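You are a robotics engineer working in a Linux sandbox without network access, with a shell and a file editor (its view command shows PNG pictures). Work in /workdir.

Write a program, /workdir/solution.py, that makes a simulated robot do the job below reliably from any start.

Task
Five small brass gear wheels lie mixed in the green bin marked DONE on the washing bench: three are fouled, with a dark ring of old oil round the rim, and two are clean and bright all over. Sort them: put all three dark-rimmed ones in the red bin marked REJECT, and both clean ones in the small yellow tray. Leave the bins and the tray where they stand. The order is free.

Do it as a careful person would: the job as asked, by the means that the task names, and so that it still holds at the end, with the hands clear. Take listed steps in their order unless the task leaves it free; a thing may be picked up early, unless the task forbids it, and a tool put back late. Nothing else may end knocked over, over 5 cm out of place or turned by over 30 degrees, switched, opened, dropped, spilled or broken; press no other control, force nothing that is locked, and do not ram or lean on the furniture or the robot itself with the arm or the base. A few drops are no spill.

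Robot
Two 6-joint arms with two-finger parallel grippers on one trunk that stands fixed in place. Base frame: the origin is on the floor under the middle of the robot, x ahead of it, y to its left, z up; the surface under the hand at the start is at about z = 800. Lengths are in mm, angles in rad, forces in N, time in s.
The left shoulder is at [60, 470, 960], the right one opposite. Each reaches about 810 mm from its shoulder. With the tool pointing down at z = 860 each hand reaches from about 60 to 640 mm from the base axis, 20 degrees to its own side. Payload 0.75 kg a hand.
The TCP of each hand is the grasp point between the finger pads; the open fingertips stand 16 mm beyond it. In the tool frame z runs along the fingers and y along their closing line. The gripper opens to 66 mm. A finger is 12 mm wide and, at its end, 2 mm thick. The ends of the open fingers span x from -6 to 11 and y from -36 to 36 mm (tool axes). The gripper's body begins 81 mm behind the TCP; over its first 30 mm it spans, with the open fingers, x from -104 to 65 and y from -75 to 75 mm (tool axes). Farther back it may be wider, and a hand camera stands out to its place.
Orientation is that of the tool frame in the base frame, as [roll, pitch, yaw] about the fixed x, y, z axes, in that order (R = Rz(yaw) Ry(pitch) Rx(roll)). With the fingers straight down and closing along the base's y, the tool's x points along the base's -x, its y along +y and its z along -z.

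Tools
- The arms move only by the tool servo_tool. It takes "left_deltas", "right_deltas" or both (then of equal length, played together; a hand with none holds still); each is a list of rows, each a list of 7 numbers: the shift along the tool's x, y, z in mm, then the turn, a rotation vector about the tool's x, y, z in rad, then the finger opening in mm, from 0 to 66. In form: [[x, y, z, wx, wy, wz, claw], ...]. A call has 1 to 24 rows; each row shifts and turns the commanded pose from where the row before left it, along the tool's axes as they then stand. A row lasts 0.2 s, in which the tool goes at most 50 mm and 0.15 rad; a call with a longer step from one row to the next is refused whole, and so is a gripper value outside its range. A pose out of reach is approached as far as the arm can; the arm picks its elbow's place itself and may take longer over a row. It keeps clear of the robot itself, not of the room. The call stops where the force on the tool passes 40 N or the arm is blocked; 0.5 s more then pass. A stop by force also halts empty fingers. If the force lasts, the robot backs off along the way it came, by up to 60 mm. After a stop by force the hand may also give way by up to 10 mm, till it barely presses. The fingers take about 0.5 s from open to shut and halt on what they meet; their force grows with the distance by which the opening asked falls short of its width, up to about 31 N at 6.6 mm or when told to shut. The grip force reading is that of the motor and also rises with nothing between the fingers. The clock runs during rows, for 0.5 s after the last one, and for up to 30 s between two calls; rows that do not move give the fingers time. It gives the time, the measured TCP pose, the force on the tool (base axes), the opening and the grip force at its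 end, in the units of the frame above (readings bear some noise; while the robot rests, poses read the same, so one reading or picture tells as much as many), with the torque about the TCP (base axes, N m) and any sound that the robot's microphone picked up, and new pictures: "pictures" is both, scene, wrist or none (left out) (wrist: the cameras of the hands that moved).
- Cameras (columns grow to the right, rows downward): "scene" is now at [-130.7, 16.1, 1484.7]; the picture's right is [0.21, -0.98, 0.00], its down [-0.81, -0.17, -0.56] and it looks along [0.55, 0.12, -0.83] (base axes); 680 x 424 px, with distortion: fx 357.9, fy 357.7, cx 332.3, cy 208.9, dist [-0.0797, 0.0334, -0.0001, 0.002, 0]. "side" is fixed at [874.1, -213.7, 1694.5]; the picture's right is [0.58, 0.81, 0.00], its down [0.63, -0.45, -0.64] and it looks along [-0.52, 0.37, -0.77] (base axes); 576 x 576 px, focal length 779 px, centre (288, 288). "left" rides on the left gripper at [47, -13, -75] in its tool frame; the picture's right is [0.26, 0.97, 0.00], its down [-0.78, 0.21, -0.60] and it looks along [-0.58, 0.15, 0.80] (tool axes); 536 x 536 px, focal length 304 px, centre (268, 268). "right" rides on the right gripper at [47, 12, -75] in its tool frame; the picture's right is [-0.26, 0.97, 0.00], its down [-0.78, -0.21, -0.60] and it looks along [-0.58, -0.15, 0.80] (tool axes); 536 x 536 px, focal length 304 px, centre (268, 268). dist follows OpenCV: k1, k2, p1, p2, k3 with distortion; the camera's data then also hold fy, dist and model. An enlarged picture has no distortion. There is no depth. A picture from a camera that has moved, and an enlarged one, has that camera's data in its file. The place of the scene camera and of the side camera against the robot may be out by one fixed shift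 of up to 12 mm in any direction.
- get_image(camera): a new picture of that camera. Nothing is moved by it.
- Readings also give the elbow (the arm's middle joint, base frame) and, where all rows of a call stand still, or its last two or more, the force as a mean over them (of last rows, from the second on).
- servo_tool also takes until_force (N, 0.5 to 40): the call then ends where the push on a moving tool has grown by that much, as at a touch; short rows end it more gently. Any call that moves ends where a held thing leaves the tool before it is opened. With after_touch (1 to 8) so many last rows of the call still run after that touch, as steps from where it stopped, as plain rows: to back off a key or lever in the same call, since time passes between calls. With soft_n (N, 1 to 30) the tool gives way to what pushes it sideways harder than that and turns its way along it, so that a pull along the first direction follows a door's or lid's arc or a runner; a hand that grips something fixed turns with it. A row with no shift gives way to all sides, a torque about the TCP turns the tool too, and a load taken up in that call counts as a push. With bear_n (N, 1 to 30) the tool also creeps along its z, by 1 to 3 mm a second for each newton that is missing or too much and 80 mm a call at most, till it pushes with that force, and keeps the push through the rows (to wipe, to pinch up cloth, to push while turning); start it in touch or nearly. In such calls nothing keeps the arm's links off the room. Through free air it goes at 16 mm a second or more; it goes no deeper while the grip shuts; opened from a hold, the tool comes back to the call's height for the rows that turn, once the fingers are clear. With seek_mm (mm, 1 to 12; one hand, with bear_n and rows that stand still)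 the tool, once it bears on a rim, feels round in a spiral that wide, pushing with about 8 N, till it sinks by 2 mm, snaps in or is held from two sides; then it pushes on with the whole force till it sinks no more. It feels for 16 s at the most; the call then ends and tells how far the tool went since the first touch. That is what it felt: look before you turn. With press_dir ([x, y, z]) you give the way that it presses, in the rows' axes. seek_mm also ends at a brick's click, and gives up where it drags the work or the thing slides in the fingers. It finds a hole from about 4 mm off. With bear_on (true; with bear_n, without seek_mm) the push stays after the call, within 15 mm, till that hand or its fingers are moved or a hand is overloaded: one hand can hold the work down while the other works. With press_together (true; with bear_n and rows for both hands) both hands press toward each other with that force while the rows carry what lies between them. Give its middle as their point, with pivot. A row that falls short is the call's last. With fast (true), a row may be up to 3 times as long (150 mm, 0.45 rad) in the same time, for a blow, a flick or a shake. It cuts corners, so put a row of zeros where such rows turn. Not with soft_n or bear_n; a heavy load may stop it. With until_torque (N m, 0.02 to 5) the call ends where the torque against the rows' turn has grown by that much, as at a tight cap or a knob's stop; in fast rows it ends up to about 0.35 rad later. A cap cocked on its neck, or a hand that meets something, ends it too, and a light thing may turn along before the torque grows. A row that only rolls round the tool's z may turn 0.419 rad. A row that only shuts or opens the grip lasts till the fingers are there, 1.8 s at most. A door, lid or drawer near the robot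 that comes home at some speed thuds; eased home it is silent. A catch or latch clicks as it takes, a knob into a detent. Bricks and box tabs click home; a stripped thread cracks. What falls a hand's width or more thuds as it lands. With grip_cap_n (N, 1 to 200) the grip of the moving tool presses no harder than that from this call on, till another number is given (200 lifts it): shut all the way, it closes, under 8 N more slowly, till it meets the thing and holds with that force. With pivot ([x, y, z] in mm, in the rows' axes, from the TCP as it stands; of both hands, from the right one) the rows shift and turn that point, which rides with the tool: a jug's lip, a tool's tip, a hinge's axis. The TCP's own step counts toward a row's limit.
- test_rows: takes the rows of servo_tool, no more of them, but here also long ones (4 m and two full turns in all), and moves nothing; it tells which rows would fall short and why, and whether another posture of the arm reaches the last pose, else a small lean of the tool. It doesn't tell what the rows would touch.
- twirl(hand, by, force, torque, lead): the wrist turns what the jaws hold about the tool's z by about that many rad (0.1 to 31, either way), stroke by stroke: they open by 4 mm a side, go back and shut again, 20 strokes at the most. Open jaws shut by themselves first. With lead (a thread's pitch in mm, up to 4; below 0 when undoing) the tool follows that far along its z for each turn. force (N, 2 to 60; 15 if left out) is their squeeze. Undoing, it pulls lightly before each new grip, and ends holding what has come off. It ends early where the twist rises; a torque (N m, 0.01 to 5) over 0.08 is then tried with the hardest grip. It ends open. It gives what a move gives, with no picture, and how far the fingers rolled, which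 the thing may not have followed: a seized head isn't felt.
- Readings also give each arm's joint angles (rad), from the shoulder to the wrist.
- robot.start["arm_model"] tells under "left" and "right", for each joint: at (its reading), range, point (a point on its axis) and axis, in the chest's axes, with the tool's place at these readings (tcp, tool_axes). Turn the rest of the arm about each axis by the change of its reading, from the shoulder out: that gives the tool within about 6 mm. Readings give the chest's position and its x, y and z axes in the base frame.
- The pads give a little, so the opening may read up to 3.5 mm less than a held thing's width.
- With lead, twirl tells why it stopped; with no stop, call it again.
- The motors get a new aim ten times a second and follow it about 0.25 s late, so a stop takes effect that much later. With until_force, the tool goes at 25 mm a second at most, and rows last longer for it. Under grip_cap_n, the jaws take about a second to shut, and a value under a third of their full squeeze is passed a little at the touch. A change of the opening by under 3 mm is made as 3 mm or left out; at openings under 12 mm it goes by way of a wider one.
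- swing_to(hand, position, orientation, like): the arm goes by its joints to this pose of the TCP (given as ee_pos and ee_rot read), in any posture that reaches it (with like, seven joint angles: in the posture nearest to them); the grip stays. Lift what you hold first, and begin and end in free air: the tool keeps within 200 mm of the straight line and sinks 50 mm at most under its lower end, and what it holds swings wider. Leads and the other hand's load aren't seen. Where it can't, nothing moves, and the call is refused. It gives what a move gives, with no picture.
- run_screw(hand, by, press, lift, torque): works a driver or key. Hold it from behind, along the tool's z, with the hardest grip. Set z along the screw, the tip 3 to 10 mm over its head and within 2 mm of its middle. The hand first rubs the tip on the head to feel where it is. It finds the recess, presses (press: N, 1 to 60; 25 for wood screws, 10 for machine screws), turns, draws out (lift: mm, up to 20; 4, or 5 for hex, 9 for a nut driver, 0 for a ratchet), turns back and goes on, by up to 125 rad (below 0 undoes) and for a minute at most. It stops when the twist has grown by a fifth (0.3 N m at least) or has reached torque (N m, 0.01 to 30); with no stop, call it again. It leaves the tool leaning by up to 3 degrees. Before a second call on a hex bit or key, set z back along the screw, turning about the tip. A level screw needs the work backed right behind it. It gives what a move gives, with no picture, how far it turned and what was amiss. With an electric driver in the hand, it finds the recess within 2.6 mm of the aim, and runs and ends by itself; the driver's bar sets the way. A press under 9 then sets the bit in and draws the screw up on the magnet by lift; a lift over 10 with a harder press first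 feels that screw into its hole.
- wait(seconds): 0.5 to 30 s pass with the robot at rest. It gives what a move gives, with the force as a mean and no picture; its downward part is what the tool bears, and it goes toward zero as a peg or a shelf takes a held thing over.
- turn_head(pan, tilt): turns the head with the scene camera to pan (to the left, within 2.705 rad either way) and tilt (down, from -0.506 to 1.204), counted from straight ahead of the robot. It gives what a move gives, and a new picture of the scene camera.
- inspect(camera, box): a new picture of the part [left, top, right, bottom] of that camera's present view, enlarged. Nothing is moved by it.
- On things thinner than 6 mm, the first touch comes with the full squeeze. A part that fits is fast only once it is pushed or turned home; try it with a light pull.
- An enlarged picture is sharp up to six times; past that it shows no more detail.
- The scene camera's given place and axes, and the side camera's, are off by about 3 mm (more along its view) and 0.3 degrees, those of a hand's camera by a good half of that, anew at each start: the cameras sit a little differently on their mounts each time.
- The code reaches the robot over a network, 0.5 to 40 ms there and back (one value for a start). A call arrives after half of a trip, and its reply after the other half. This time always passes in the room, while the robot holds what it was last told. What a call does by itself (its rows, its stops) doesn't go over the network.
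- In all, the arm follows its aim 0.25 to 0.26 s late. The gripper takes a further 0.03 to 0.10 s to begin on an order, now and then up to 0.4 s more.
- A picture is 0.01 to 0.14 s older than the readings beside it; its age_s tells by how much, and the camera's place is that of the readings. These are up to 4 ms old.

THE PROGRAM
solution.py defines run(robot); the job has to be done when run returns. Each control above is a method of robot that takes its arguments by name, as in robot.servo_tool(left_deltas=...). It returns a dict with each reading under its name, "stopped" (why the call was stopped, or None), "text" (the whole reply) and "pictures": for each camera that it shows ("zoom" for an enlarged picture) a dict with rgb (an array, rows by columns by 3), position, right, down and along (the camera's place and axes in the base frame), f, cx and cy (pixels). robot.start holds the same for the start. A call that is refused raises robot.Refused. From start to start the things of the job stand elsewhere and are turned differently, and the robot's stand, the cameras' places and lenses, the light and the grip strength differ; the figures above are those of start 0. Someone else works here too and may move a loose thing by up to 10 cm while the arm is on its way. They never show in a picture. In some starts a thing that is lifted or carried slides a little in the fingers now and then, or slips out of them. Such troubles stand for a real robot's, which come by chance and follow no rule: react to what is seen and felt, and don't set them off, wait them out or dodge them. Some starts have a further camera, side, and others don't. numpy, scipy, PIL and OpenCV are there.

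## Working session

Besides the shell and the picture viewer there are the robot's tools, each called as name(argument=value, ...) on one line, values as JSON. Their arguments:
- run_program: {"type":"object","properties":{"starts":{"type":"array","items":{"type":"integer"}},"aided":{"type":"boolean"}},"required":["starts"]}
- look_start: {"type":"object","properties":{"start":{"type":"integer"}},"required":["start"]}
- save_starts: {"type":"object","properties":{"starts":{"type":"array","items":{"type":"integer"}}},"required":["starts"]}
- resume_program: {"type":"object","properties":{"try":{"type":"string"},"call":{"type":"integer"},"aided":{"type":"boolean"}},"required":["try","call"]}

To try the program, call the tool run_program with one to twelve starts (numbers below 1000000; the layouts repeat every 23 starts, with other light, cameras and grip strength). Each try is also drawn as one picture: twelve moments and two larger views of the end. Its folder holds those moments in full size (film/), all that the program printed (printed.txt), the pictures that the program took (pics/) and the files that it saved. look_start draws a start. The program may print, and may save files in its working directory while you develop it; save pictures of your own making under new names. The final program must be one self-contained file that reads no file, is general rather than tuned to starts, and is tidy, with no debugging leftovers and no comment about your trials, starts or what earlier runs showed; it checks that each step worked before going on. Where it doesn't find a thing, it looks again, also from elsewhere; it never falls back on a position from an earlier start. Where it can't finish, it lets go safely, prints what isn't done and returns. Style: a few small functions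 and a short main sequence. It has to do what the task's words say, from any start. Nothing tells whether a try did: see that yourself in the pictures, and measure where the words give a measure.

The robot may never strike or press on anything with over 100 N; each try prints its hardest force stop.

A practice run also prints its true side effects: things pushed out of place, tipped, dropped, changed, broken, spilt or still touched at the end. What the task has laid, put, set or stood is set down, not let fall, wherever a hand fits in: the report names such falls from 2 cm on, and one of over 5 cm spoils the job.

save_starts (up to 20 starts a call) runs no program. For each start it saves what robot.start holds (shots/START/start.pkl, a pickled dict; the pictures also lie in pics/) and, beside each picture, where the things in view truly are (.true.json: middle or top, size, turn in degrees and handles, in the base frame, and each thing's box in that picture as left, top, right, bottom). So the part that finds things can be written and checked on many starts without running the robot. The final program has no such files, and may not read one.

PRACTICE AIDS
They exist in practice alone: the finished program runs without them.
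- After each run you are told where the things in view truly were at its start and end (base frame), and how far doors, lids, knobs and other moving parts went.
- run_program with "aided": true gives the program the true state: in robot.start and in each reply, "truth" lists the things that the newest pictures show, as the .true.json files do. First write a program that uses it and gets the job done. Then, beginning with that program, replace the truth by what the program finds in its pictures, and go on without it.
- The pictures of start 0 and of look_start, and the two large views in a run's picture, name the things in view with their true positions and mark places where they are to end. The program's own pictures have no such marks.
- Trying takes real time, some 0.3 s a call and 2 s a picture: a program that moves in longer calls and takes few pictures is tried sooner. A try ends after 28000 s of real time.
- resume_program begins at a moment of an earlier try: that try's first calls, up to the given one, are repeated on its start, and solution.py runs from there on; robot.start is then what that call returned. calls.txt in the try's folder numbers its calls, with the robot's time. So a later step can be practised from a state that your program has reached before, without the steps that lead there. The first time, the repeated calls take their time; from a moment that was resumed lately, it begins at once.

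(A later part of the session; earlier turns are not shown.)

run_program(starts=[18,22,25,34,13,21,10,3,24,16,17,38], aided=true)

```text
start 18: the program ran to its end; ended at 355 s after 231 calls; force stops 0; side effects: none; picture: runs/010_start18/film.png
truly, at the start (base frame, mm): oily pinion middle [505.0, -102.0, 812.0], turned 90.0 degrees; inspection reject bin top [430.0, 150.0, 804.0], turned -180.0 degrees; oily pinion middle [455.0, -72.0, 812.0], turned 90.0 degrees; oily pinion middle [555.0, -132.0, 812.0], turned 90.0 degrees; brass pinion middle [455.0, -132.0, 812.0], turned 90.0 degrees; first kit tray top [516.0, -381.0, 803.0], turned 146.0 degrees; brass pinion middle [555.0, -72.0, 812.0], turned 90.0 degrees; parts bin middle [430.0, 150.0, 835.0], turned -180.0 degrees; kit tray middle [516.0, -381.0, 820.0], turned 144.0 degrees; drying cabinet door middle [678.0, -311.0, 1000.0], turned to 0.0 degrees (shut 0.0, open 110.0); parts bin middle [505.0, -102.0, 845.0], turned -90.0 degrees; drying heat dial middle [686.0, -555.0, 1025.0], turned to 0.0 degrees (shut 0.0, open 120.0)
truly, at the end (base frame, mm): oily pinion middle [417.0, 201.0, 812.0], turned 18.0 degrees; inspection reject bin top [430.0, 150.0, 804.0], turned -180.0 degrees; oily pinion middle [452.0, 153.0, 812.0], turned 171.0 degrees; oily pinion middle [421.0, 109.0, 812.0], turned 47.0 degrees; brass pinion middle [526.0, -362.0, 811.0], turned 79.0 degrees; first kit tray top [516.0, -381.0, 803.0], turned 146.0 degrees; brass pinion middle [507.0, -393.0, 818.0], turned -78.0 degrees; kit tray middle [516.0, -381.0, 820.0], turned 144.0 degrees; sponge middle [480.0, -880.0, 816.0]
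truly, parts that move: drying cabinet door turns from 0 (shut) to 110 (open) degrees: 0 at the start, 0 to 0 on the way, 0 at the end; drying heat dial turns from 0 (shut) to 120 (open) degrees: 0 at the start, 0 to 0 on the way, 0 at the end; ultrasonic cleaner power switch turns from 0 (shut) to 90 (open) degrees: 0 at the start, 0 to 0 on the way, 0 at the end; washing bench first drawer slides from 0 (shut) to 331 (open) mm: 0 at the start, 0 to 0 on the way, 0 at the end; wash time dial turns from 0 (shut) to 60 (open) degrees: 0 at the start, 0 to 0 on the way, 0 at the end; wash button slides from 0 (shut) to 4 (open) mm: -0 at the start, -0 to -0 on the way, -0 at the end; drying cabinet power switch turns from 0 (shut) to 90 (open) degrees: 0 at the start, 0 to 0 on the way, 0 at the end; washing bench second drawer slides from 0 (shut) to 331 (open) mm: 0 at the start, 0 to 0 on the way, 0 at the end
right clean [ 460. -141.] -> yellow 3
right clean [549. -63.] -> yellow 9
Trouble: the clean gear isn't seen where it was set down.
right fouled [455. -65.] -> green 81
left fouled [421. -88.] -> red 71
Trouble: something is in the way of the left hand.
left fouled [412. -86.] -> red 22
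right fouled [495. -96.] -> green 24
left fouled [426. -64.] -> red 13
right fouled [ 548. -125.] -> green 27
left fouled [429. -64.] -> red 13
[('clean', array([ 525., -360.])), ('clean', array([ 514., -392.])), ('fouled', array([451., 164.])), ('fouled', array([416., 212.])), ('fouled', array([420., 119.]))]

start 22: the program ran to its end; ended at 292 s after 178 calls; force stops 0; side effects: none; picture: runs/010_start22/film.png
truly, at the start (base frame, mm): oily pinion middle [455.0, 129.0, 812.0], turned 90.0 degrees; inspection reject bin top [400.0, 361.0, 804.0], turned -87.0 degrees; oily pinion middle [405.0, 159.0, 812.0], turned 90.0 degrees; oily pinion middle [505.0, 99.0, 812.0], turned 90.0 degrees; brass pinion middle [405.0, 99.0, 812.0], turned 90.0 degrees; first kit tray top [557.0, -57.0, 803.0], turned 113.0 degrees; brass pinion middle [505.0, 159.0, 812.0], turned 90.0 degrees; parts bin middle [455.0, 129.0, 845.0], turned -90.0 degrees; parts bin middle [400.0, 361.0, 835.0], turned -87.0 degrees; kit tray middle [557.0, -57.0, 820.0], turned 112.0 degrees; wash button middle [692.0, 195.0, 962.0], slid to -0.0 (shut 0.0, open 4.0); ultrasonic cleaner power switch middle [686.0, 80.0, 957.0], turned to 0.0 degrees (shut 0.0, open 90.0); drying cabinet door middle [628.0, -311.0, 1000.0], turned to 0.0 degrees (shut 0.0, open 110.0)
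truly, at the end (base frame, mm): oily pinion middle [452.0, 366.0, 812.0], turned 94.0 degrees; inspection reject bin top [399.0, 361.0, 804.0], turned -87.0 degrees; oily pinion middle [380.0, 368.0, 812.0], turned 92.0 degrees; oily pinion middle [344.0, 327.0, 812.0], turned 55.0 degrees; brass pinion middle [534.0, -63.0, 811.0], turned -121.0 degrees; first kit tray top [557.0, -58.0, 803.0], turned 113.0 degrees; brass pinion middle [572.0, -66.0, 811.0], turned 156.0 degrees; parts bin middle [399.0, 361.0, 835.0], turned -87.0 degrees; drying heat dial middle [636.0, -555.0, 1025.0], turned to 0.0 degrees (shut 0.0, open 120.0); drying cabinet power switch middle [636.0, -665.0, 1025.0], turned to 0.0 degrees (shut 0.0, open 90.0); sponge middle [430.0, -880.0, 816.0]
truly, parts that move: wash button slides from 0 (shut) to 4 (open) mm: -0 at the start, -0 to -0 on the way, -0 at the end; ultrasonic cleaner power switch turns from 0 (shut) to 90 (open) degrees: 0 at the start, 0 to 0 on the way, 0 at the end; drying cabinet door turns from 0 (shut) to 110 (open) degrees: 0 at the start, 0 to 0 on the way, 0 at the end; drying heat dial turns from 0 (shut) to 120 (open) degrees: 0 at the start, 0 to 0 on the way, 0 at the end; drying cabinet power switch turns from 0 (shut) to 90 (open) degrees: 0 at the start, 0 to 0 on the way, 0 at the end; wash time dial turns from 0 (shut) to 60 (open) degrees: 0 at the start, 0 to 0 on the way, 0 at the end; washing bench first drawer slides from 0 (shut) to 331 (open) mm: 0 at the start, 0 to 0 on the way, 0 at the end; cleaner lid turns from 0 (shut) to 100 (open) degrees: -0 at the start, -0 to -0 on the way, -0 at the end
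left fouled [467. 127.] -> red 1
left fouled [409. 169.] -> red 0
Trouble: the fouled gear has moved.
left fouled [446. 205.] -> red 1
left fouled [506. 112.] -> red 4
left clean [403. 110.] -> green 35
right clean [379. -64.] -> yellow 24
left clean [505. 172.] -> green 51
right clean [375. -28.] -> yellow 38
[('fouled', array([455., 381.])), ('fouled', array([382., 383.])), ('fouled', array([346., 342.])), ('clean', array([533., -53.])), ('clean', array([572., -57.]))]

start 25: the program ran to its end; ended at 314 s after 206 calls; force stops 0; side effects: none; picture: runs/010_start25/film.png
truly, at the start (base frame, mm): oily pinion middle [505.0, 138.0, 812.0], turned 90.0 degrees; inspection reject bin top [453.0, 355.0, 804.0], turned -111.0 degrees; oily pinion middle [455.0, 168.0, 812.0], turned 90.0 degrees; oily pinion middle [555.0, 108.0, 812.0], turned 90.0 degrees; brass pinion middle [455.0, 108.0, 812.0], turned 90.0 degrees; first kit tray top [581.0, -70.0, 803.0], turned -113.0 degrees; brass pinion middle [555.0, 168.0, 812.0], turned 90.0 degrees; parts bin middle [453.0, 355.0, 835.0], turned -111.0 degrees; parts bin middle [505.0, 138.0, 845.0], turned -90.0 degrees; kit tray middle [581.0, -70.0, 820.0], turned -114.0 degrees
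truly, at the end (base frame, mm): oily pinion middle [453.0, 357.0, 812.0], turned 135.0 degrees; inspection reject bin top [453.0, 355.0, 804.0], turned -112.0 degrees; oily pinion middle [411.0, 372.0, 812.0], turned 3.0 degrees; oily pinion middle [499.0, 336.0, 812.0], turned 131.0 degrees; brass pinion middle [570.0, -82.0, 811.0], turned 153.0 degrees; first kit tray top [577.0, -70.0, 803.0], turned -114.0 degrees; brass pinion middle [596.0, -45.0, 811.0], turned 141.0 degrees; parts bin middle [453.0, 355.0, 835.0], turned -112.0 degrees; sponge middle [480.0, -880.0, 816.0]
truly, parts that move: ultrasonic cleaner power switch turns from 0 (shut) to 90 (open) degrees: 0 at the start, 0 to 0 on the way, 0 at the end; wash button slides from 0 (shut) to 4 (open) mm: -0 at the start, -0 to -0 on the way, -0 at the end; wash time dial turns from 0 (shut) to 60 (open) degrees: 0 at the start, 0 to 0 on the way, 0 at the end; washing bench first drawer slides from 0 (shut) to 331 (open) mm: 0 at the start, 0 to 0 on the way, 0 at the end; cleaner lid turns from 0 (shut) to 100 (open) degrees: -0 at the start, -0 to -0 on the way, -0 at the end; drying cabinet door turns from 0 (shut) to 110 (open) degrees: 0 at the start, 0 to 0 on the way, 0 at the end
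left fouled [506. 143.] -> red 1
left fouled [454. 167.] -> red 1
left fouled [554. 100.] -> red 2
left clean [454. 104.] -> green 34
right clean [409. -46.] -> yellow 19
left clean [555. 160.] -> green 45
Trouble: the left hand has no room to get there.
Trouble: the left hand has no room to get there.
left clean [504. 104.] -> green 45
right clean [426. -33.] -> yellow 28
[('fouled', array([453., 353.])), ('fouled', array([411., 368.])), ('fouled', array([499., 333.])), ('clean', array([568., -86.])), ('clean', array([594., -51.]))]

start 34: the program ran to its end; ended at 426 s after 281 calls; force stops 0; side effects: none; picture: runs/010_start34/film.png
truly, at the start (base frame, mm): oily pinion middle [405.0, 91.0, 812.0], turned 90.0 degrees; inspection reject bin top [434.0, 398.0, 804.0], turned -7.0 degrees; oily pinion middle [355.0, 121.0, 812.0], turned 90.0 degrees; oily pinion middle [455.0, 61.0, 812.0], turned 90.0 degrees; brass pinion middle [355.0, 61.0, 812.0], turned 90.0 degrees; first kit tray top [466.0, -147.0, 803.0], turned -162.0 degrees; brass pinion middle [455.0, 121.0, 812.0], turned 90.0 degrees; parts bin middle [405.0, 91.0, 845.0], turned -90.0 degrees; wash button middle [642.0, 195.0, 962.0], slid to -0.0 (shut 0.0, open 4.0); parts bin middle [434.0, 398.0, 835.0], turned -7.0 degrees; kit tray middle [466.0, -147.0, 820.0], turned -163.0 degrees; ultrasonic cleaner power switch middle [636.0, 80.0, 957.0], turned to 0.0 degrees (shut 0.0, open 90.0); wash time dial middle [636.0, 140.0, 882.0], turned to 0.0 degrees (shut 0.0, open 60.0); cleaner lid middle [687.0, 390.0, 953.0], turned to -0.0 degrees (shut 0.0, open 100.0); drying cabinet door middle [578.0, -311.0, 1000.0], turned to 0.0 degrees (shut 0.0,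 open 110.0); washing bench first drawer middle [448.0, 120.0, 676.0], slid to 0.0 (shut 0.0, open 331.0)
truly, at the end (base frame, mm): oily pinion middle [423.0, 371.0, 812.0], turned -6.0 degrees; inspection reject bin top [433.0, 404.0, 804.0], turned -6.0 degrees; oily pinion middle [430.0, 426.0, 812.0], turned 88.0 degrees; oily pinion middle [430.0, 473.0, 812.0], turned 94.0 degrees; brass pinion middle [450.0, -155.0, 811.0], turned 158.0 degrees; first kit tray top [466.0, -146.0, 803.0], turned -161.0 degrees; brass pinion middle [485.0, -151.0, 811.0], turned 131.0 degrees; parts bin middle [433.0, 404.0, 835.0], turned -6.0 degrees; drying heat dial middle [587.0, -555.0, 1025.0], turned to 0.0 degrees (shut 0.0, open 120.0); drying cabinet power switch middle [586.0, -665.0, 1025.0], turned to 0.0 degrees (shut 0.0, open 90.0); sponge middle [380.0, -880.0, 816.0]; side panel middle [455.0, 890.0, 815.0], turned -90.0 degrees
truly, parts that move: wash button slides from 0 (shut) to 4 (open) mm: -0 at the start, -0 to -0 on the way, -0 at the end; ultrasonic cleaner power switch turns from 0 (shut) to 90 (open) degrees: 0 at the start, 0 to 0 on the way, 0 at the end; wash time dial turns from 0 (shut) to 60 (open) degrees: 0 at the start, 0 to 0 on the way, 0 at the end; cleaner lid turns from 0 (shut) to 100 (open) degrees: -0 at the start, -0 to -0 on the way, -0 at the end; drying cabinet door turns from 0 (shut) to 110 (open) degrees: 0 at the start, 0 to 0 on the way, 0 at the end; washing bench first drawer slides from 0 (shut) to 331 (open) mm: 0 at the start, 0 to 0 on the way, 0 at the end; drying heat dial turns from 0 (shut) to 120 (open) degrees: 0 at the start, 0 to 0 on the way, 0 at the end; drying cabinet power switch turns from 0 (shut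) to 90 (open) degrees: 0 at the start, 0 to 0 on the way, 0 at the end
left fouled [405.  92.] -> red 1
left fouled [361. 126.] -> red 2
   STOP call 39 stopped in row 9 (left hand): the held thing left the tool; the commanded pose is now the measured one
Trouble: the gear slipped out of the left hand.
left fouled [351. 123.] -> red 4
   STOP call 56 stopped in row 6 (left hand): the held thing left the tool; the commanded pose is now the measured one
Trouble: the gear slipped out of the left hand.
left fouled [466.  67.] -> red 4
   STOP call 73 stopped in row 6 (left hand): the held thing left the tool; the commanded pose is now the measured one
Trouble: the gear slipped out of the left hand.
left fouled [450.  75.] -> red 5
   STOP call 97 stopped in row 6 (left hand): the held thing left the tool; the commanded pose is now the measured one
Trouble: the gear slipped out of the left hand.
left fouled [438.  86.] -> red 4
left fouled [345. 133.] -> red 7
right clean [365.  78.] -> yellow 14
Trouble: the clean gear has moved.
left clean [426.  98.] -> green 19
right clean [338. -77.] -> yellow 4
left clean [466. 118.] -> green 30
right clean [342. -83.] -> yellow 14
[('fouled', array([433., 382.])), ('fouled', array([440., 485.])), ('fouled', array([440., 439.])), ('clean', array([ 456., -151.])), ('clean', array([ 491., -147.]))]

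start 13: the program ran to its end; ended at 291 s after 198 calls; force stops 0; side effects: none; picture: runs/010_start13/film.png
truly, at the start (base frame, mm): oily pinion middle [505.0, -64.0, 812.0], turned 90.0 degrees; inspection reject bin top [460.0, 202.0, 804.0], turned -15.0 degrees; oily pinion middle [455.0, -34.0, 812.0], turned 90.0 degrees; oily pinion middle [555.0, -94.0, 812.0], turned 90.0 degrees; brass pinion middle [455.0, -94.0, 812.0], turned 90.0 degrees; first kit tray top [525.0, -343.0, 803.0], turned 156.0 degrees; brass pinion middle [555.0, -34.0, 812.0], turned 90.0 degrees; parts bin middle [505.0, -64.0, 845.0], turned -90.0 degrees; parts bin middle [460.0, 202.0, 835.0], turned -15.0 degrees; kit tray middle [525.0, -343.0, 820.0], turned 154.0 degrees; drying cabinet door middle [678.0, -261.0, 1000.0], turned to 0.0 degrees (shut 0.0, open 110.0)
truly, at the end (base frame, mm): oily pinion middle [469.0, 200.0, 812.0], turned 62.0 degrees; inspection reject bin top [459.0, 203.0, 804.0], turned -15.0 degrees; oily pinion middle [466.0, 155.0, 812.0], turned 73.0 degrees; oily pinion middle [459.0, 245.0, 812.0], turned -165.0 degrees; brass pinion middle [513.0, -359.0, 811.0], turned 82.0 degrees; first kit tray top [525.0, -343.0, 803.0], turned 156.0 degrees; brass pinion middle [541.0, -328.0, 811.0], turned 87.0 degrees; sponge middle [480.0, -830.0, 816.0]
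truly, parts that move: drying cabinet door turns from 0 (shut) to 110 (open) degrees: 0 at the start, 0 to 0 on the way, 0 at the end; ultrasonic cleaner power switch turns from 0 (shut) to 90 (open) degrees: 0 at the start, 0 to 0 on the way, 0 at the end; washing bench first drawer slides from 0 (shut) to 331 (open) mm: 0 at the start, 0 to 0 on the way, 0 at the end; wash time dial turns from 0 (shut) to 60 (open) degrees: 0 at the start, 0 to 0 on the way, 0 at the end; wash button slides from 0 (shut) to 4 (open) mm: -0 at the start, -0 to -0 on the way, -0 at the end; drying heat dial turns from 0 (shut) to 120 (open) degrees: 0 at the start, 0 to 0 on the way, 0 at the end; drying cabinet power switch turns from 0 (shut) to 90 (open) degrees: 0 at the start, 0 to 0 on the way, 0 at the end; washing bench second drawer slides from 0 (shut) to 331 (open) mm: 0 at the start, 0 to 0 on the way, 0 at the end
right clean [469. -92.] -> yellow 3
right clean [557. -29.] -> yellow 9
left fouled [456. -28.] -> red 9
Trouble: something is in the way of the gear.
right fouled [495. -65.] -> green 19
left fouled [438. -42.] -> red 9
right fouled [552. -95.] -> green 27
left fouled [432. -41.] -> red 10
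[('clean', array([ 508., -360.])), ('clean', array([ 538., -328.])), ('fouled', array([465., 160.])), ('fouled', array([468., 206.])), ('fouled', array([457., 252.]))]

start 21: the program ran to its end; ended at 360 s after 230 calls; force stops 0; side effects: none; picture: runs/010_start21/film.png
truly, at the start (base frame, mm): oily pinion middle [405.0, -88.0, 812.0], turned 90.0 degrees; inspection reject bin top [373.0, 165.0, 804.0], turned -85.0 degrees; oily pinion middle [355.0, -58.0, 812.0], turned 90.0 degrees; oily pinion middle [455.0, -118.0, 812.0], turned 90.0 degrees; brass pinion middle [355.0, -118.0, 812.0], turned 90.0 degrees; first kit tray top [446.0, -269.0, 803.0], turned -103.0 degrees; brass pinion middle [455.0, -58.0, 812.0], turned 90.0 degrees; parts bin middle [373.0, 165.0, 835.0], turned -85.0 degrees; drying cabinet door middle [578.0, -261.0, 1000.0], turned to 0.0 degrees (shut 0.0, open 110.0); parts bin middle [405.0, -88.0, 845.0], turned -90.0 degrees; kit tray middle [446.0, -269.0, 820.0], turned -105.0 degrees; ultrasonic cleaner power switch middle [636.0, 130.0, 957.0], turned to 0.0 degrees (shut 0.0, open 90.0); wash time dial middle [636.0, 190.0, 882.0], turned to 0.0 degrees (shut 0.0, open 60.0); wash button middle [642.0, 245.0, 962.0], slid to -0.0 (shut 0.0, open 4.0); drying heat dial middle [586.0, -505.0, 1025.0], turned to 0.0 degrees (shut 0.0, open 120.0); washing bench first drawer middle [448.0, 170.0, 676.0], slid to 0.0 (shut 0.0, open 331.0)
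truly, at the end (base frame, mm): oily pinion middle [411.0, 181.0, 812.0], turned 95.0 degrees; inspection reject bin top [373.0, 165.0, 804.0], turned -85.0 degrees; oily pinion middle [365.0, 167.0, 812.0], turned 99.0 degrees; oily pinion middle [318.0, 169.0, 812.0], turned -175.0 degrees; brass pinion middle [466.0, -264.0, 811.0], turned -123.0 degrees; first kit tray top [445.0, -269.0, 803.0], turned -103.0 degrees; brass pinion middle [432.0, -283.0, 811.0], turned 100.0 degrees; drying cabinet power switch middle [586.0, -615.0, 1025.0], turned to 0.0 degrees (shut 0.0, open 90.0); sponge middle [380.0, -830.0, 816.0]; drying heat dial middle [586.0, -505.0, 1025.0], turned to 0.0 degrees (shut 0.0, open 120.0); washing bench second drawer middle [448.0, -670.0, 676.0], slid to 0.0 (shut 0.0, open 331.0)
truly, parts that move: drying cabinet door turns from 0 (shut) to 110 (open) degrees: 0 at the start, 0 to 0 on the way, 0 at the end; ultrasonic cleaner power switch turns from 0 (shut) to 90 (open) degrees: 0 at the start, 0 to 0 on the way, 0 at the end; wash time dial turns from 0 (shut) to 60 (open) degrees: 0 at the start, 0 to 0 on the way, 0 at the end; wash button slides from 0 (shut) to 4 (open) mm: -0 at the start, -0 to -0 on the way, -0 at the end; drying heat dial turns from 0 (shut) to 120 (open) degrees: 0 at the start, 0 to 0 on the way, 0 at the end; washing bench first drawer slides from 0 (shut) to 331 (open) mm: 0 at the start, 0 to 0 on the way, 0 at the end; drying cabinet power switch turns from 0 (shut) to 90 (open) degrees: 0 at the start, 0 to 0 on the way, 0 at the end; washing bench second drawer slides from 0 (shut) to 331 (open) mm: 0 at the start, 0 to 0 on the way, 0 at the end
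right clean [ 363. -119.] -> yellow 4
Trouble: the clean gear has moved.
right clean [447. -42.] -> yellow 5
left fouled [352. -50.] -> red 6
left fouled [407. -80.] -> red 13
right fouled [ 481. -116.] -> green 20
   STOP call 112 stopped in row 6 (right hand): the held thing left the tool; the commanded pose is now the measured one
Trouble: the gear slipped out of the right hand.
left fouled [ 450. -117.] -> red 12
Trouble: the left hand has no room to get there.
left fouled [ 450. -117.] -> red 16
Trouble: the left hand has no room to get there.
right fouled [ 451. -118.] -> green 17
left fouled [352. -21.] -> red 10
right clean [ 308. -149.] -> yellow 39
Trouble: something is in the way of the gear.
[('clean', array([ 430., -278.])), ('fouled', array([362., 177.])), ('fouled', array([408., 192.])), ('fouled', array([314., 180.])), ('clean', array([ 465., -258.]))]

start 10: the program ran to its end; ended at 210 s after 133 calls; force stops 0; side effects: none; picture: runs/010_start10/film.png
truly, at the start (base frame, mm): oily pinion middle [505.0, 11.0, 812.0], turned 90.0 degrees; inspection reject bin top [435.0, 243.0, 804.0], turned 83.0 degrees; oily pinion middle [455.0, 41.0, 812.0], turned 90.0 degrees; oily pinion middle [555.0, -19.0, 812.0], turned 90.0 degrees; brass pinion middle [455.0, -19.0, 812.0], turned 90.0 degrees; first kit tray top [475.0, -227.0, 803.0], turned 44.0 degrees; brass pinion middle [555.0, 41.0, 812.0], turned 90.0 degrees; kit tray middle [475.0, -227.0, 820.0], turned 43.0 degrees; parts bin middle [505.0, 11.0, 845.0], turned -90.0 degrees; parts bin middle [435.0, 243.0, 835.0], turned 83.0 degrees; drying cabinet door middle [678.0, -361.0, 1000.0], turned to 0.0 degrees (shut 0.0, open 110.0); ultrasonic cleaner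 power switch middle [736.0, 30.0, 957.0], turned to 0.0 degrees (shut 0.0, open 90.0)
truly, at the end (base frame, mm): oily pinion middle [488.0, 238.0, 812.0], turned 82.0 degrees; inspection reject bin top [435.0, 243.0, 804.0], turned 83.0 degrees; oily pinion middle [433.0, 248.0, 812.0], turned 95.0 degrees; oily pinion middle [380.0, 257.0, 812.0], turned 111.0 degrees; brass pinion middle [474.0, -239.0, 811.0], turned 130.0 degrees; first kit tray top [472.0, -227.0, 803.0], turned 46.0 degrees; brass pinion middle [445.0, -206.0, 811.0], turned -160.0 degrees
truly, parts that move: drying cabinet door turns from 0 (shut) to 110 (open) degrees: 0 at the start, 0 to 0 on the way, 0 at the end; ultrasonic cleaner power switch turns from 0 (shut) to 90 (open) degrees: 0 at the start, 0 to 0 on the way, 0 at the end; washing bench first drawer slides from 0 (shut) to 331 (open) mm: 0 at the start, 0 to 0 on the way, 0 at the end; wash time dial turns from 0 (shut) to 60 (open) degrees: 0 at the start, 0 to 0 on the way, 0 at the end; wash button slides from 0 (shut) to 4 (open) mm: -0 at the start, -0 to -0 on the way, -0 at the end; cleaner lid turns from 0 (shut) to 100 (open) degrees: -0 at the start, -0 to -0 on the way, -0 at the end; drying heat dial turns from 0 (shut) to 120 (open) degrees: 0 at the start, 0 to 0 on the way, 0 at the end
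left fouled [453.  34.] -> red 5
left fouled [345.  27.] -> red 4
Trouble: the fouled gear isn't where it was.
left fouled [504.   9.] -> red 6
right clean [450. -19.] -> yellow 6
left fouled [558. -31.] -> red 10
right clean [555.  42.] -> yellow 22
[('fouled', array([434., 243.])), ('fouled', array([489., 233.])), ('clean', array([ 472., -246.])), ('fouled', array([381., 253.])), ('clean', array([ 438., -224.]))]

start 3: the program ran to its end; ended at 307 s after 206 calls; force stops 0; side effects: none; picture: runs/010_start3/film.png
truly, at the start (base frame, mm): oily pinion middle [505.0, 141.0, 812.0], turned 90.0 degrees; inspection reject bin top [506.0, 451.0, 804.0], turned 75.0 degrees; oily pinion middle [455.0, 171.0, 812.0], turned 90.0 degrees; oily pinion middle [555.0, 111.0, 812.0], turned 90.0 degrees; brass pinion middle [455.0, 111.0, 812.0], turned 90.0 degrees; first kit tray top [446.0, -131.0, 803.0], turned 155.0 degrees; brass pinion middle [555.0, 171.0, 812.0], turned 90.0 degrees; kit tray middle [446.0, -131.0, 820.0], turned 154.0 degrees; parts bin middle [505.0, 141.0, 845.0], turned -90.0 degrees; parts bin middle [506.0, 451.0, 835.0], turned 75.0 degrees
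truly, at the end (base frame, mm): oily pinion middle [496.0, 453.0, 812.0], turned 133.0 degrees; inspection reject bin top [505.0, 451.0, 804.0], turned 75.0 degrees; oily pinion middle [445.0, 461.0, 812.0], turned -106.0 degrees; oily pinion middle [548.0, 438.0, 812.0], turned -1.0 degrees; brass pinion middle [459.0, -116.0, 811.0], turned -150.0 degrees; first kit tray top [447.0, -132.0, 803.0], turned 155.0 degrees; brass pinion middle [440.0, -146.0, 819.0], turned 146.0 degrees; parts bin middle [505.0, 451.0, 835.0], turned 75.0 degrees; sponge middle [480.0, -880.0, 816.0]
truly, parts that move: wash button slides from 0 (shut) to 4 (open) mm: -0 at the start, -0 to -0 on the way, -0 at the end; ultrasonic cleaner power switch turns from 0 (shut) to 90 (open) degrees: 0 at the start, 0 to 0 on the way, 0 at the end; wash time dial turns from 0 (shut) to 60 (open) degrees: 0 at the start, 0 to 0 on the way, 0 at the end; washing bench first drawer slides from 0 (shut) to 331 (open) mm: 0 at the start, 0 to 0 on the way, 0 at the end; cleaner lid turns from 0 (shut) to 100 (open) degrees: -0 at the start, -0 to -0 on the way, -0 at the end; drying cabinet door turns from 0 (shut) to 110 (open) degrees: 0 at the start, 0 to 0 on the way, 0 at the end
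left fouled [448. 169.] -> red 1
Trouble: the fouled gear has moved.
left fouled [498. 142.] -> red 1
left fouled [397. 147.] -> red 4
left fouled [552. 116.] -> red 5
left clean [444. 108.] -> green 19
right clean [392. -15.] -> yellow 2
left clean [541. 171.] -> green 23
right clean [386. -35.] -> yellow 3
[('fouled', array([491., 457.])), ('fouled', array([441., 465.])), ('fouled', array([544., 441.])), ('clean', array([ 448., -113.])), ('clean', array([ 445., -149.]))]

start 24: the program ran to its end; ended at 221 s after 156 calls; force stops 0; side effects: none; picture: runs/010_start24/film.png
truly, at the start (base frame, mm): oily pinion middle [455.0, -88.0, 812.0], turned 90.0 degrees; inspection reject bin top [373.0, 166.0, 804.0], turned -14.0 degrees; oily pinion middle [405.0, -58.0, 812.0], turned 90.0 degrees; oily pinion middle [505.0, -118.0, 812.0], turned 90.0 degrees; brass pinion middle [405.0, -118.0, 812.0], turned 90.0 degrees; first kit tray top [504.0, -319.0, 803.0], turned 106.0 degrees; brass pinion middle [505.0, -58.0, 812.0], turned 90.0 degrees; drying cabinet door middle [628.0, -311.0, 1000.0], turned to 0.0 degrees (shut 0.0, open 110.0); parts bin middle [373.0, 166.0, 835.0], turned -14.0 degrees; kit tray middle [504.0, -319.0, 820.0], turned 105.0 degrees; parts bin middle [455.0, -88.0, 845.0], turned -90.0 degrees; drying heat dial middle [636.0, -555.0, 1025.0], turned to 0.0 degrees (shut 0.0, open 120.0); ultrasonic cleaner power switch middle [686.0, 80.0, 957.0], turned to 0.0 degrees (shut 0.0, open 90.0); drying cabinet power switch middle [636.0, -665.0, 1025.0], turned to 0.0 degrees (shut 0.0, open 90.0); wash button middle [692.0, 195.0, 962.0], slid to -0.0 (shut 0.0, open 4.0); washing bench first drawer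 middle [498.0, 120.0, 676.0], slid to 0.0 (shut 0.0, open 331.0)
truly, at the end (base frame, mm): oily pinion middle [369.0, 147.0, 812.0], turned 155.0 degrees; inspection reject bin top [372.0, 164.0, 804.0], turned -14.0 degrees; oily pinion middle [354.0, 109.0, 812.0], turned 48.0 degrees; oily pinion middle [376.0, 209.0, 812.0], turned -159.0 degrees; brass pinion middle [492.0, -347.0, 811.0], turned 77.0 degrees; first kit tray top [499.0, -321.0, 803.0], turned 106.0 degrees; brass pinion middle [513.0, -310.0, 811.0], turned 87.0 degrees; drying heat dial middle [636.0, -555.0, 1025.0], turned to 0.0 degrees (shut 0.0, open 120.0); drying cabinet power switch middle [636.0, -665.0, 1025.0], turned to 0.0 degrees (shut 0.0, open 90.0); sponge middle [430.0, -880.0, 816.0]
truly, parts that move: drying cabinet door turns from 0 (shut) to 110 (open) degrees: 0 at the start, 0 to 0 on the way, 0 at the end; drying heat dial turns from 0 (shut) to 120 (open) degrees: 0 at the start, 0 to 0 on the way, 0 at the end; ultrasonic cleaner power switch turns from 0 (shut) to 90 (open) degrees: 0 at the start, 0 to 0 on the way, 0 at the end; drying cabinet power switch turns from 0 (shut) to 90 (open) degrees: 0 at the start, 0 to 0 on the way, 0 at the end; wash button slides from 0 (shut) to 4 (open) mm: -0 at the start, -0 to -0 on the way, -0 at the end; washing bench first drawer slides from 0 (shut) to 331 (open) mm: 0 at the start, 0 to 0 on the way, 0 at the end; wash time dial turns from 0 (shut) to 60 (open) degrees: 0 at the start, 0 to 0 on the way, 0 at the end; washing bench second drawer slides from 0 (shut) to 331 (open) mm: 0 at the start, 0 to 0 on the way, 0 at the end
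right clean [494. -54.] -> yellow 7
right fouled [402. -66.] -> red 9
right fouled [458. -95.] -> red 10
right clean [ 403. -127.] -> yellow 16
right fouled [ 501. -118.] -> green 21
left fouled [399. -51.] -> red 9
[('clean', array([ 511., -314.])), ('fouled', array([352., 103.])), ('fouled', array([367., 142.])), ('clean', array([ 490., -347.])), ('fouled', array([375., 203.]))]

start 16: the program ran to its end; ended at 193 s after 136 calls; force stops 0; side effects: none; picture: runs/010_start16/film.png
truly, at the start (base frame, mm): oily pinion middle [455.0, -214.0, 812.0], turned 90.0 degrees; inspection reject bin top [399.0, 73.0, 804.0], turned 44.0 degrees; oily pinion middle [405.0, -184.0, 812.0], turned 90.0 degrees; oily pinion middle [505.0, -244.0, 812.0], turned 90.0 degrees; brass pinion middle [405.0, -244.0, 812.0], turned 90.0 degrees; first kit tray top [502.0, -508.0, 803.0], turned 180.0 degrees; brass pinion middle [505.0, -184.0, 812.0], turned 90.0 degrees; drying cabinet door middle [628.0, -361.0, 1000.0], turned to 0.0 degrees (shut 0.0, open 110.0); parts bin middle [455.0, -214.0, 845.0], turned -90.0 degrees; cleaner lid middle [738.0, 340.0, 953.0], turned to -0.0 degrees (shut 0.0, open 100.0); kit tray middle [502.0, -508.0, 820.0], turned 178.0 degrees; drying heat dial middle [636.0, -605.0, 1025.0], turned to 0.0 degrees (shut 0.0, open 120.0)
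truly, at the end (base frame, mm): oily pinion middle [390.0, 74.0, 812.0], turned 136.0 degrees; inspection reject bin top [396.0, 72.0, 804.0], turned 44.0 degrees; oily pinion middle [427.0, 38.0, 812.0], turned 23.0 degrees; oily pinion middle [353.0, 112.0, 812.0], turned -162.0 degrees; brass pinion middle [495.0, -516.0, 811.0], turned 49.0 degrees; first kit tray top [502.0, -508.0, 803.0], turned 180.0 degrees; brass pinion middle [523.0, -479.0, 811.0], turned 80.0 degrees; kit tray middle [502.0, -508.0, 820.0], turned 178.0 degrees; drying heat dial middle [636.0, -605.0, 1025.0], turned to 0.0 degrees (shut 0.0, open 120.0); drying cabinet power switch middle [636.0, -715.0, 1025.0], turned to 0.0 degrees (shut 0.0, open 90.0); side panel middle [505.0, 840.0, 815.0], turned -90.0 degrees
truly, parts that move: drying cabinet door turns from 0 (shut) to 110 (open) degrees: 0 at the start, 0 to 0 on the way, 0 at the end; cleaner lid turns from 0 (shut) to 100 (open) degrees: -0 at the start, -0 to -0 on the way, -0 at the end; drying heat dial turns from 0 (shut) to 120 (open) degrees: 0 at the start, 0 to 0 on the way, 0 at the end; drying cabinet power switch turns from 0 (shut) to 90 (open) degrees: 0 at the start, 0 to 0 on the way, 0 at the end; ultrasonic cleaner power switch turns from 0 (shut) to 90 (open) degrees: 0 at the start, 0 to 0 on the way, 0 at the end; washing bench first drawer slides from 0 (shut) to 331 (open) mm: 0 at the start, 0 to 0 on the way, 0 at the end; wash time dial turns from 0 (shut) to 60 (open) degrees: 0 at the start, 0 to 0 on the way, 0 at the end; wash button slides from 0 (shut) to 4 (open) mm: -0 at the start, -0 to -0 on the way, -0 at the end
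right fouled [ 404. -192.] -> red 5
right clean [ 401. -237.] -> yellow 8
right fouled [ 456. -214.] -> red 13
right fouled [ 506. -243.] -> red 20
right clean [ 508. -180.] -> yellow 23
[('fouled', array([428.,  43.])), ('clean', array([ 495., -512.])), ('fouled', array([391.,  79.])), ('fouled', array([354., 118.])), ('clean', array([ 529., -478.]))]

start 17: the program ran to its end; ended at 203 s after 151 calls; force stops 0; side effects: none; picture: runs/010_start17/film.png
truly, at the start (base frame, mm): oily pinion middle [455.0, -218.0, 812.0], turned 90.0 degrees; inspection reject bin top [431.0, 55.0, 804.0], turned -164.0 degrees; oily pinion middle [405.0, -188.0, 812.0], turned 90.0 degrees; oily pinion middle [505.0, -248.0, 812.0], turned 90.0 degrees; brass pinion middle [405.0, -248.0, 812.0], turned 90.0 degrees; first kit tray top [516.0, -458.0, 803.0], turned 113.0 degrees; brass pinion middle [505.0, -188.0, 812.0], turned 90.0 degrees; drying cabinet door middle [628.0, -361.0, 1000.0], turned to 0.0 degrees (shut 0.0, open 110.0); parts bin middle [431.0, 55.0, 835.0], turned -164.0 degrees; drying heat dial middle [637.0, -605.0, 1025.0], turned to 0.0 degrees (shut 0.0, open 120.0); kit tray middle [516.0, -458.0, 820.0], turned 111.0 degrees; parts bin middle [455.0, -218.0, 845.0], turned -90.0 degrees; drying cabinet power switch middle [636.0, -715.0, 1025.0], turned to 0.0 degrees (shut 0.0, open 90.0); ultrasonic cleaner power switch middle [686.0, 30.0, 957.0], turned to 0.0 degrees (shut 0.0, open 90.0); wash button middle [692.0, 145.0, 962.0], slid to -0.0 (shut 0.0, open 4.0); washing bench first drawer middle [498.0, 70.0, 676.0], slid to 0.0 (shut 0.0, open 331.0)
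truly, at the end (base frame, mm): oily pinion middle [432.0, -17.0, 812.0], turned -164.0 degrees; inspection reject bin top [413.0, 40.0, 804.0], turned -159.0 degrees; oily pinion middle [406.0, 27.0, 812.0], turned -172.0 degrees; oily pinion middle [410.0, 79.0, 812.0], turned -121.0 degrees; brass pinion middle [481.0, -459.0, 811.0], turned 68.0 degrees; first kit tray top [509.0, -455.0, 803.0], turned 114.0 degrees; brass pinion middle [516.0, -438.0, 811.0], turned 80.0 degrees; kit tray middle [509.0, -455.0, 820.0], turned 113.0 degrees; drying heat dial middle [637.0, -605.0, 1025.0], turned to 0.0 degrees (shut 0.0, open 120.0); drying cabinet power switch middle [636.0, -715.0, 1025.0], turned to 0.0 degrees (shut 0.0, open 90.0); side panel middle [505.0, 840.0, 815.0], turned -90.0 degrees
truly, parts that move: drying cabinet door turns from 0 (shut) to 110 (open) degrees: 0 at the start, 0 to 0 on the way, 0 at the end; drying heat dial turns from 0 (shut) to 120 (open) degrees: 0 at the start, 0 to 0 on the way, 0 at the end; drying cabinet power switch turns from 0 (shut) to 90 (open) degrees: 0 at the start, 0 to 0 on the way, 0 at the end; ultrasonic cleaner power switch turns from 0 (shut) to 90 (open) degrees: 0 at the start, 0 to 0 on the way, 0 at the end; wash button slides from 0 (shut) to 4 (open) mm: -0 at the start, -0 to -0 on the way, -0 at the end; washing bench first drawer slides from 0 (shut) to 331 (open) mm: 0 at the start, 0 to 0 on the way, 0 at the end; wash time dial turns from 0 (shut) to 60 (open) degrees: 0 at the start, 0 to 0 on the way, 0 at the end; washing bench second drawer slides from 0 (shut) to 331 (open) mm: 0 at the start, 0 to 0 on the way, 0 at the end
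right clean [ 400. -250.] -> yellow 6
right fouled [ 405. -194.] -> red 8
right fouled [ 444. -232.] -> red 8
Trouble: the red box isn't where it was.
right fouled [ 497. -260.] -> red 12
right clean [ 499. -202.] -> yellow 13
Trouble: the clean gear isn't seen where it was set down.
[('clean', array([ 473., -470.])), ('fouled', array([398.,  21.])), ('fouled', array([424., -23.])), ('fouled', array([402.,  74.])), ('clean', array([ 509., -449.]))]

start 38: the program ran to its end; ended at 208 s after 142 calls; force stops 0; side effects: none; picture: runs/010_start38/film.png
truly, at the start (base frame, mm): oily pinion middle [455.0, -151.0, 812.0], turned 90.0 degrees; inspection reject bin top [399.0, 107.0, 804.0], turned 129.0 degrees; oily pinion middle [405.0, -121.0, 812.0], turned 90.0 degrees; oily pinion middle [505.0, -181.0, 812.0], turned 90.0 degrees; brass pinion middle [405.0, -181.0, 812.0], turned 90.0 degrees; first kit tray top [449.0, -411.0, 803.0], turned 107.0 degrees; brass pinion middle [505.0, -121.0, 812.0], turned 90.0 degrees; parts bin middle [399.0, 107.0, 835.0], turned 129.0 degrees; drying cabinet door middle [628.0, -311.0, 1000.0], turned to 0.0 degrees (shut 0.0, open 110.0); parts bin middle [455.0, -151.0, 845.0], turned -90.0 degrees; kit tray middle [449.0, -411.0, 820.0], turned 105.0 degrees; ultrasonic cleaner power switch middle [686.0, 80.0, 957.0], turned to 0.0 degrees (shut 0.0, open 90.0); drying heat dial middle [636.0, -555.0, 1025.0], turned to 0.0 degrees (shut 0.0, open 120.0); washing bench first drawer middle [498.0, 120.0, 676.0], slid to 0.0 (shut 0.0, open 331.0); wash button middle [692.0, 195.0, 962.0], slid to -0.0 (shut 0.0, open 4.0); wash time dial middle [686.0, 140.0, 882.0], turned to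 0.0 degrees (shut 0.0, open 60.0)
truly, at the end (base frame, mm): oily pinion middle [389.0, 100.0, 812.0], turned 104.0 degrees; inspection reject bin top [389.0, 106.0, 804.0], turned 128.0 degrees; oily pinion middle [350.0, 75.0, 812.0], turned 59.0 degrees; oily pinion middle [366.0, 143.0, 812.0], turned -131.0 degrees; brass pinion middle [448.0, -426.0, 811.0], turned 128.0 degrees; first kit tray top [449.0, -411.0, 803.0], turned 107.0 degrees; brass pinion middle [433.0, -383.0, 811.0], turned 131.0 degrees; kit tray middle [449.0, -411.0, 820.0], turned 105.0 degrees; drying heat dial middle [636.0, -555.0, 1025.0], turned to 0.0 degrees (shut 0.0, open 120.0); drying cabinet power switch middle [636.0, -665.0, 1025.0], turned to 0.0 degrees (shut 0.0, open 90.0); sponge middle [430.0, -880.0, 816.0]
truly, parts that move: drying cabinet door turns from 0 (shut) to 110 (open) degrees: 0 at the start, 0 to 0 on the way, 0 at the end; ultrasonic cleaner power switch turns from 0 (shut) to 90 (open) degrees: 0 at the start, 0 to 0 on the way, 0 at the end; drying heat dial turns from 0 (shut) to 120 (open) degrees: 0 at the start, 0 to 0 on the way, 0 at the end; washing bench first drawer slides from 0 (shut) to 331 (open) mm: 0 at the start, 0 to 0 on the way, 0 at the end; wash button slides from 0 (shut) to 4 (open) mm: -0 at the start, -0 to -0 on the way, -0 at the end; wash time dial turns from 0 (shut) to 60 (open) degrees: 0 at the start, 0 to 0 on the way, 0 at the end; drying cabinet power switch turns from 0 (shut) to 90 (open) degrees: 0 at the start, 0 to 0 on the way, 0 at the end; washing bench second drawer slides from 0 (shut) to 331 (open) mm: 0 at the start, 0 to 0 on the way, 0 at the end
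right clean [ 408. -181.] -> yellow 3
right clean [ 501. -117.] -> yellow 10
right fouled [ 452. -148.] -> red 11
Trouble: the fouled gear has moved.
right fouled [ 401. -117.] -> red 10
right fouled [ 497. -177.] -> red 19
Trouble: something is in the way of the gear.
right fouled [ 538. -125.] -> red 32
[('clean', array([ 445., -425.])), ('clean', array([ 430., -383.])), ('fouled', array([346.,  79.])), ('fouled', array([363., 147.])), ('fouled', array([386., 104.]))]
```

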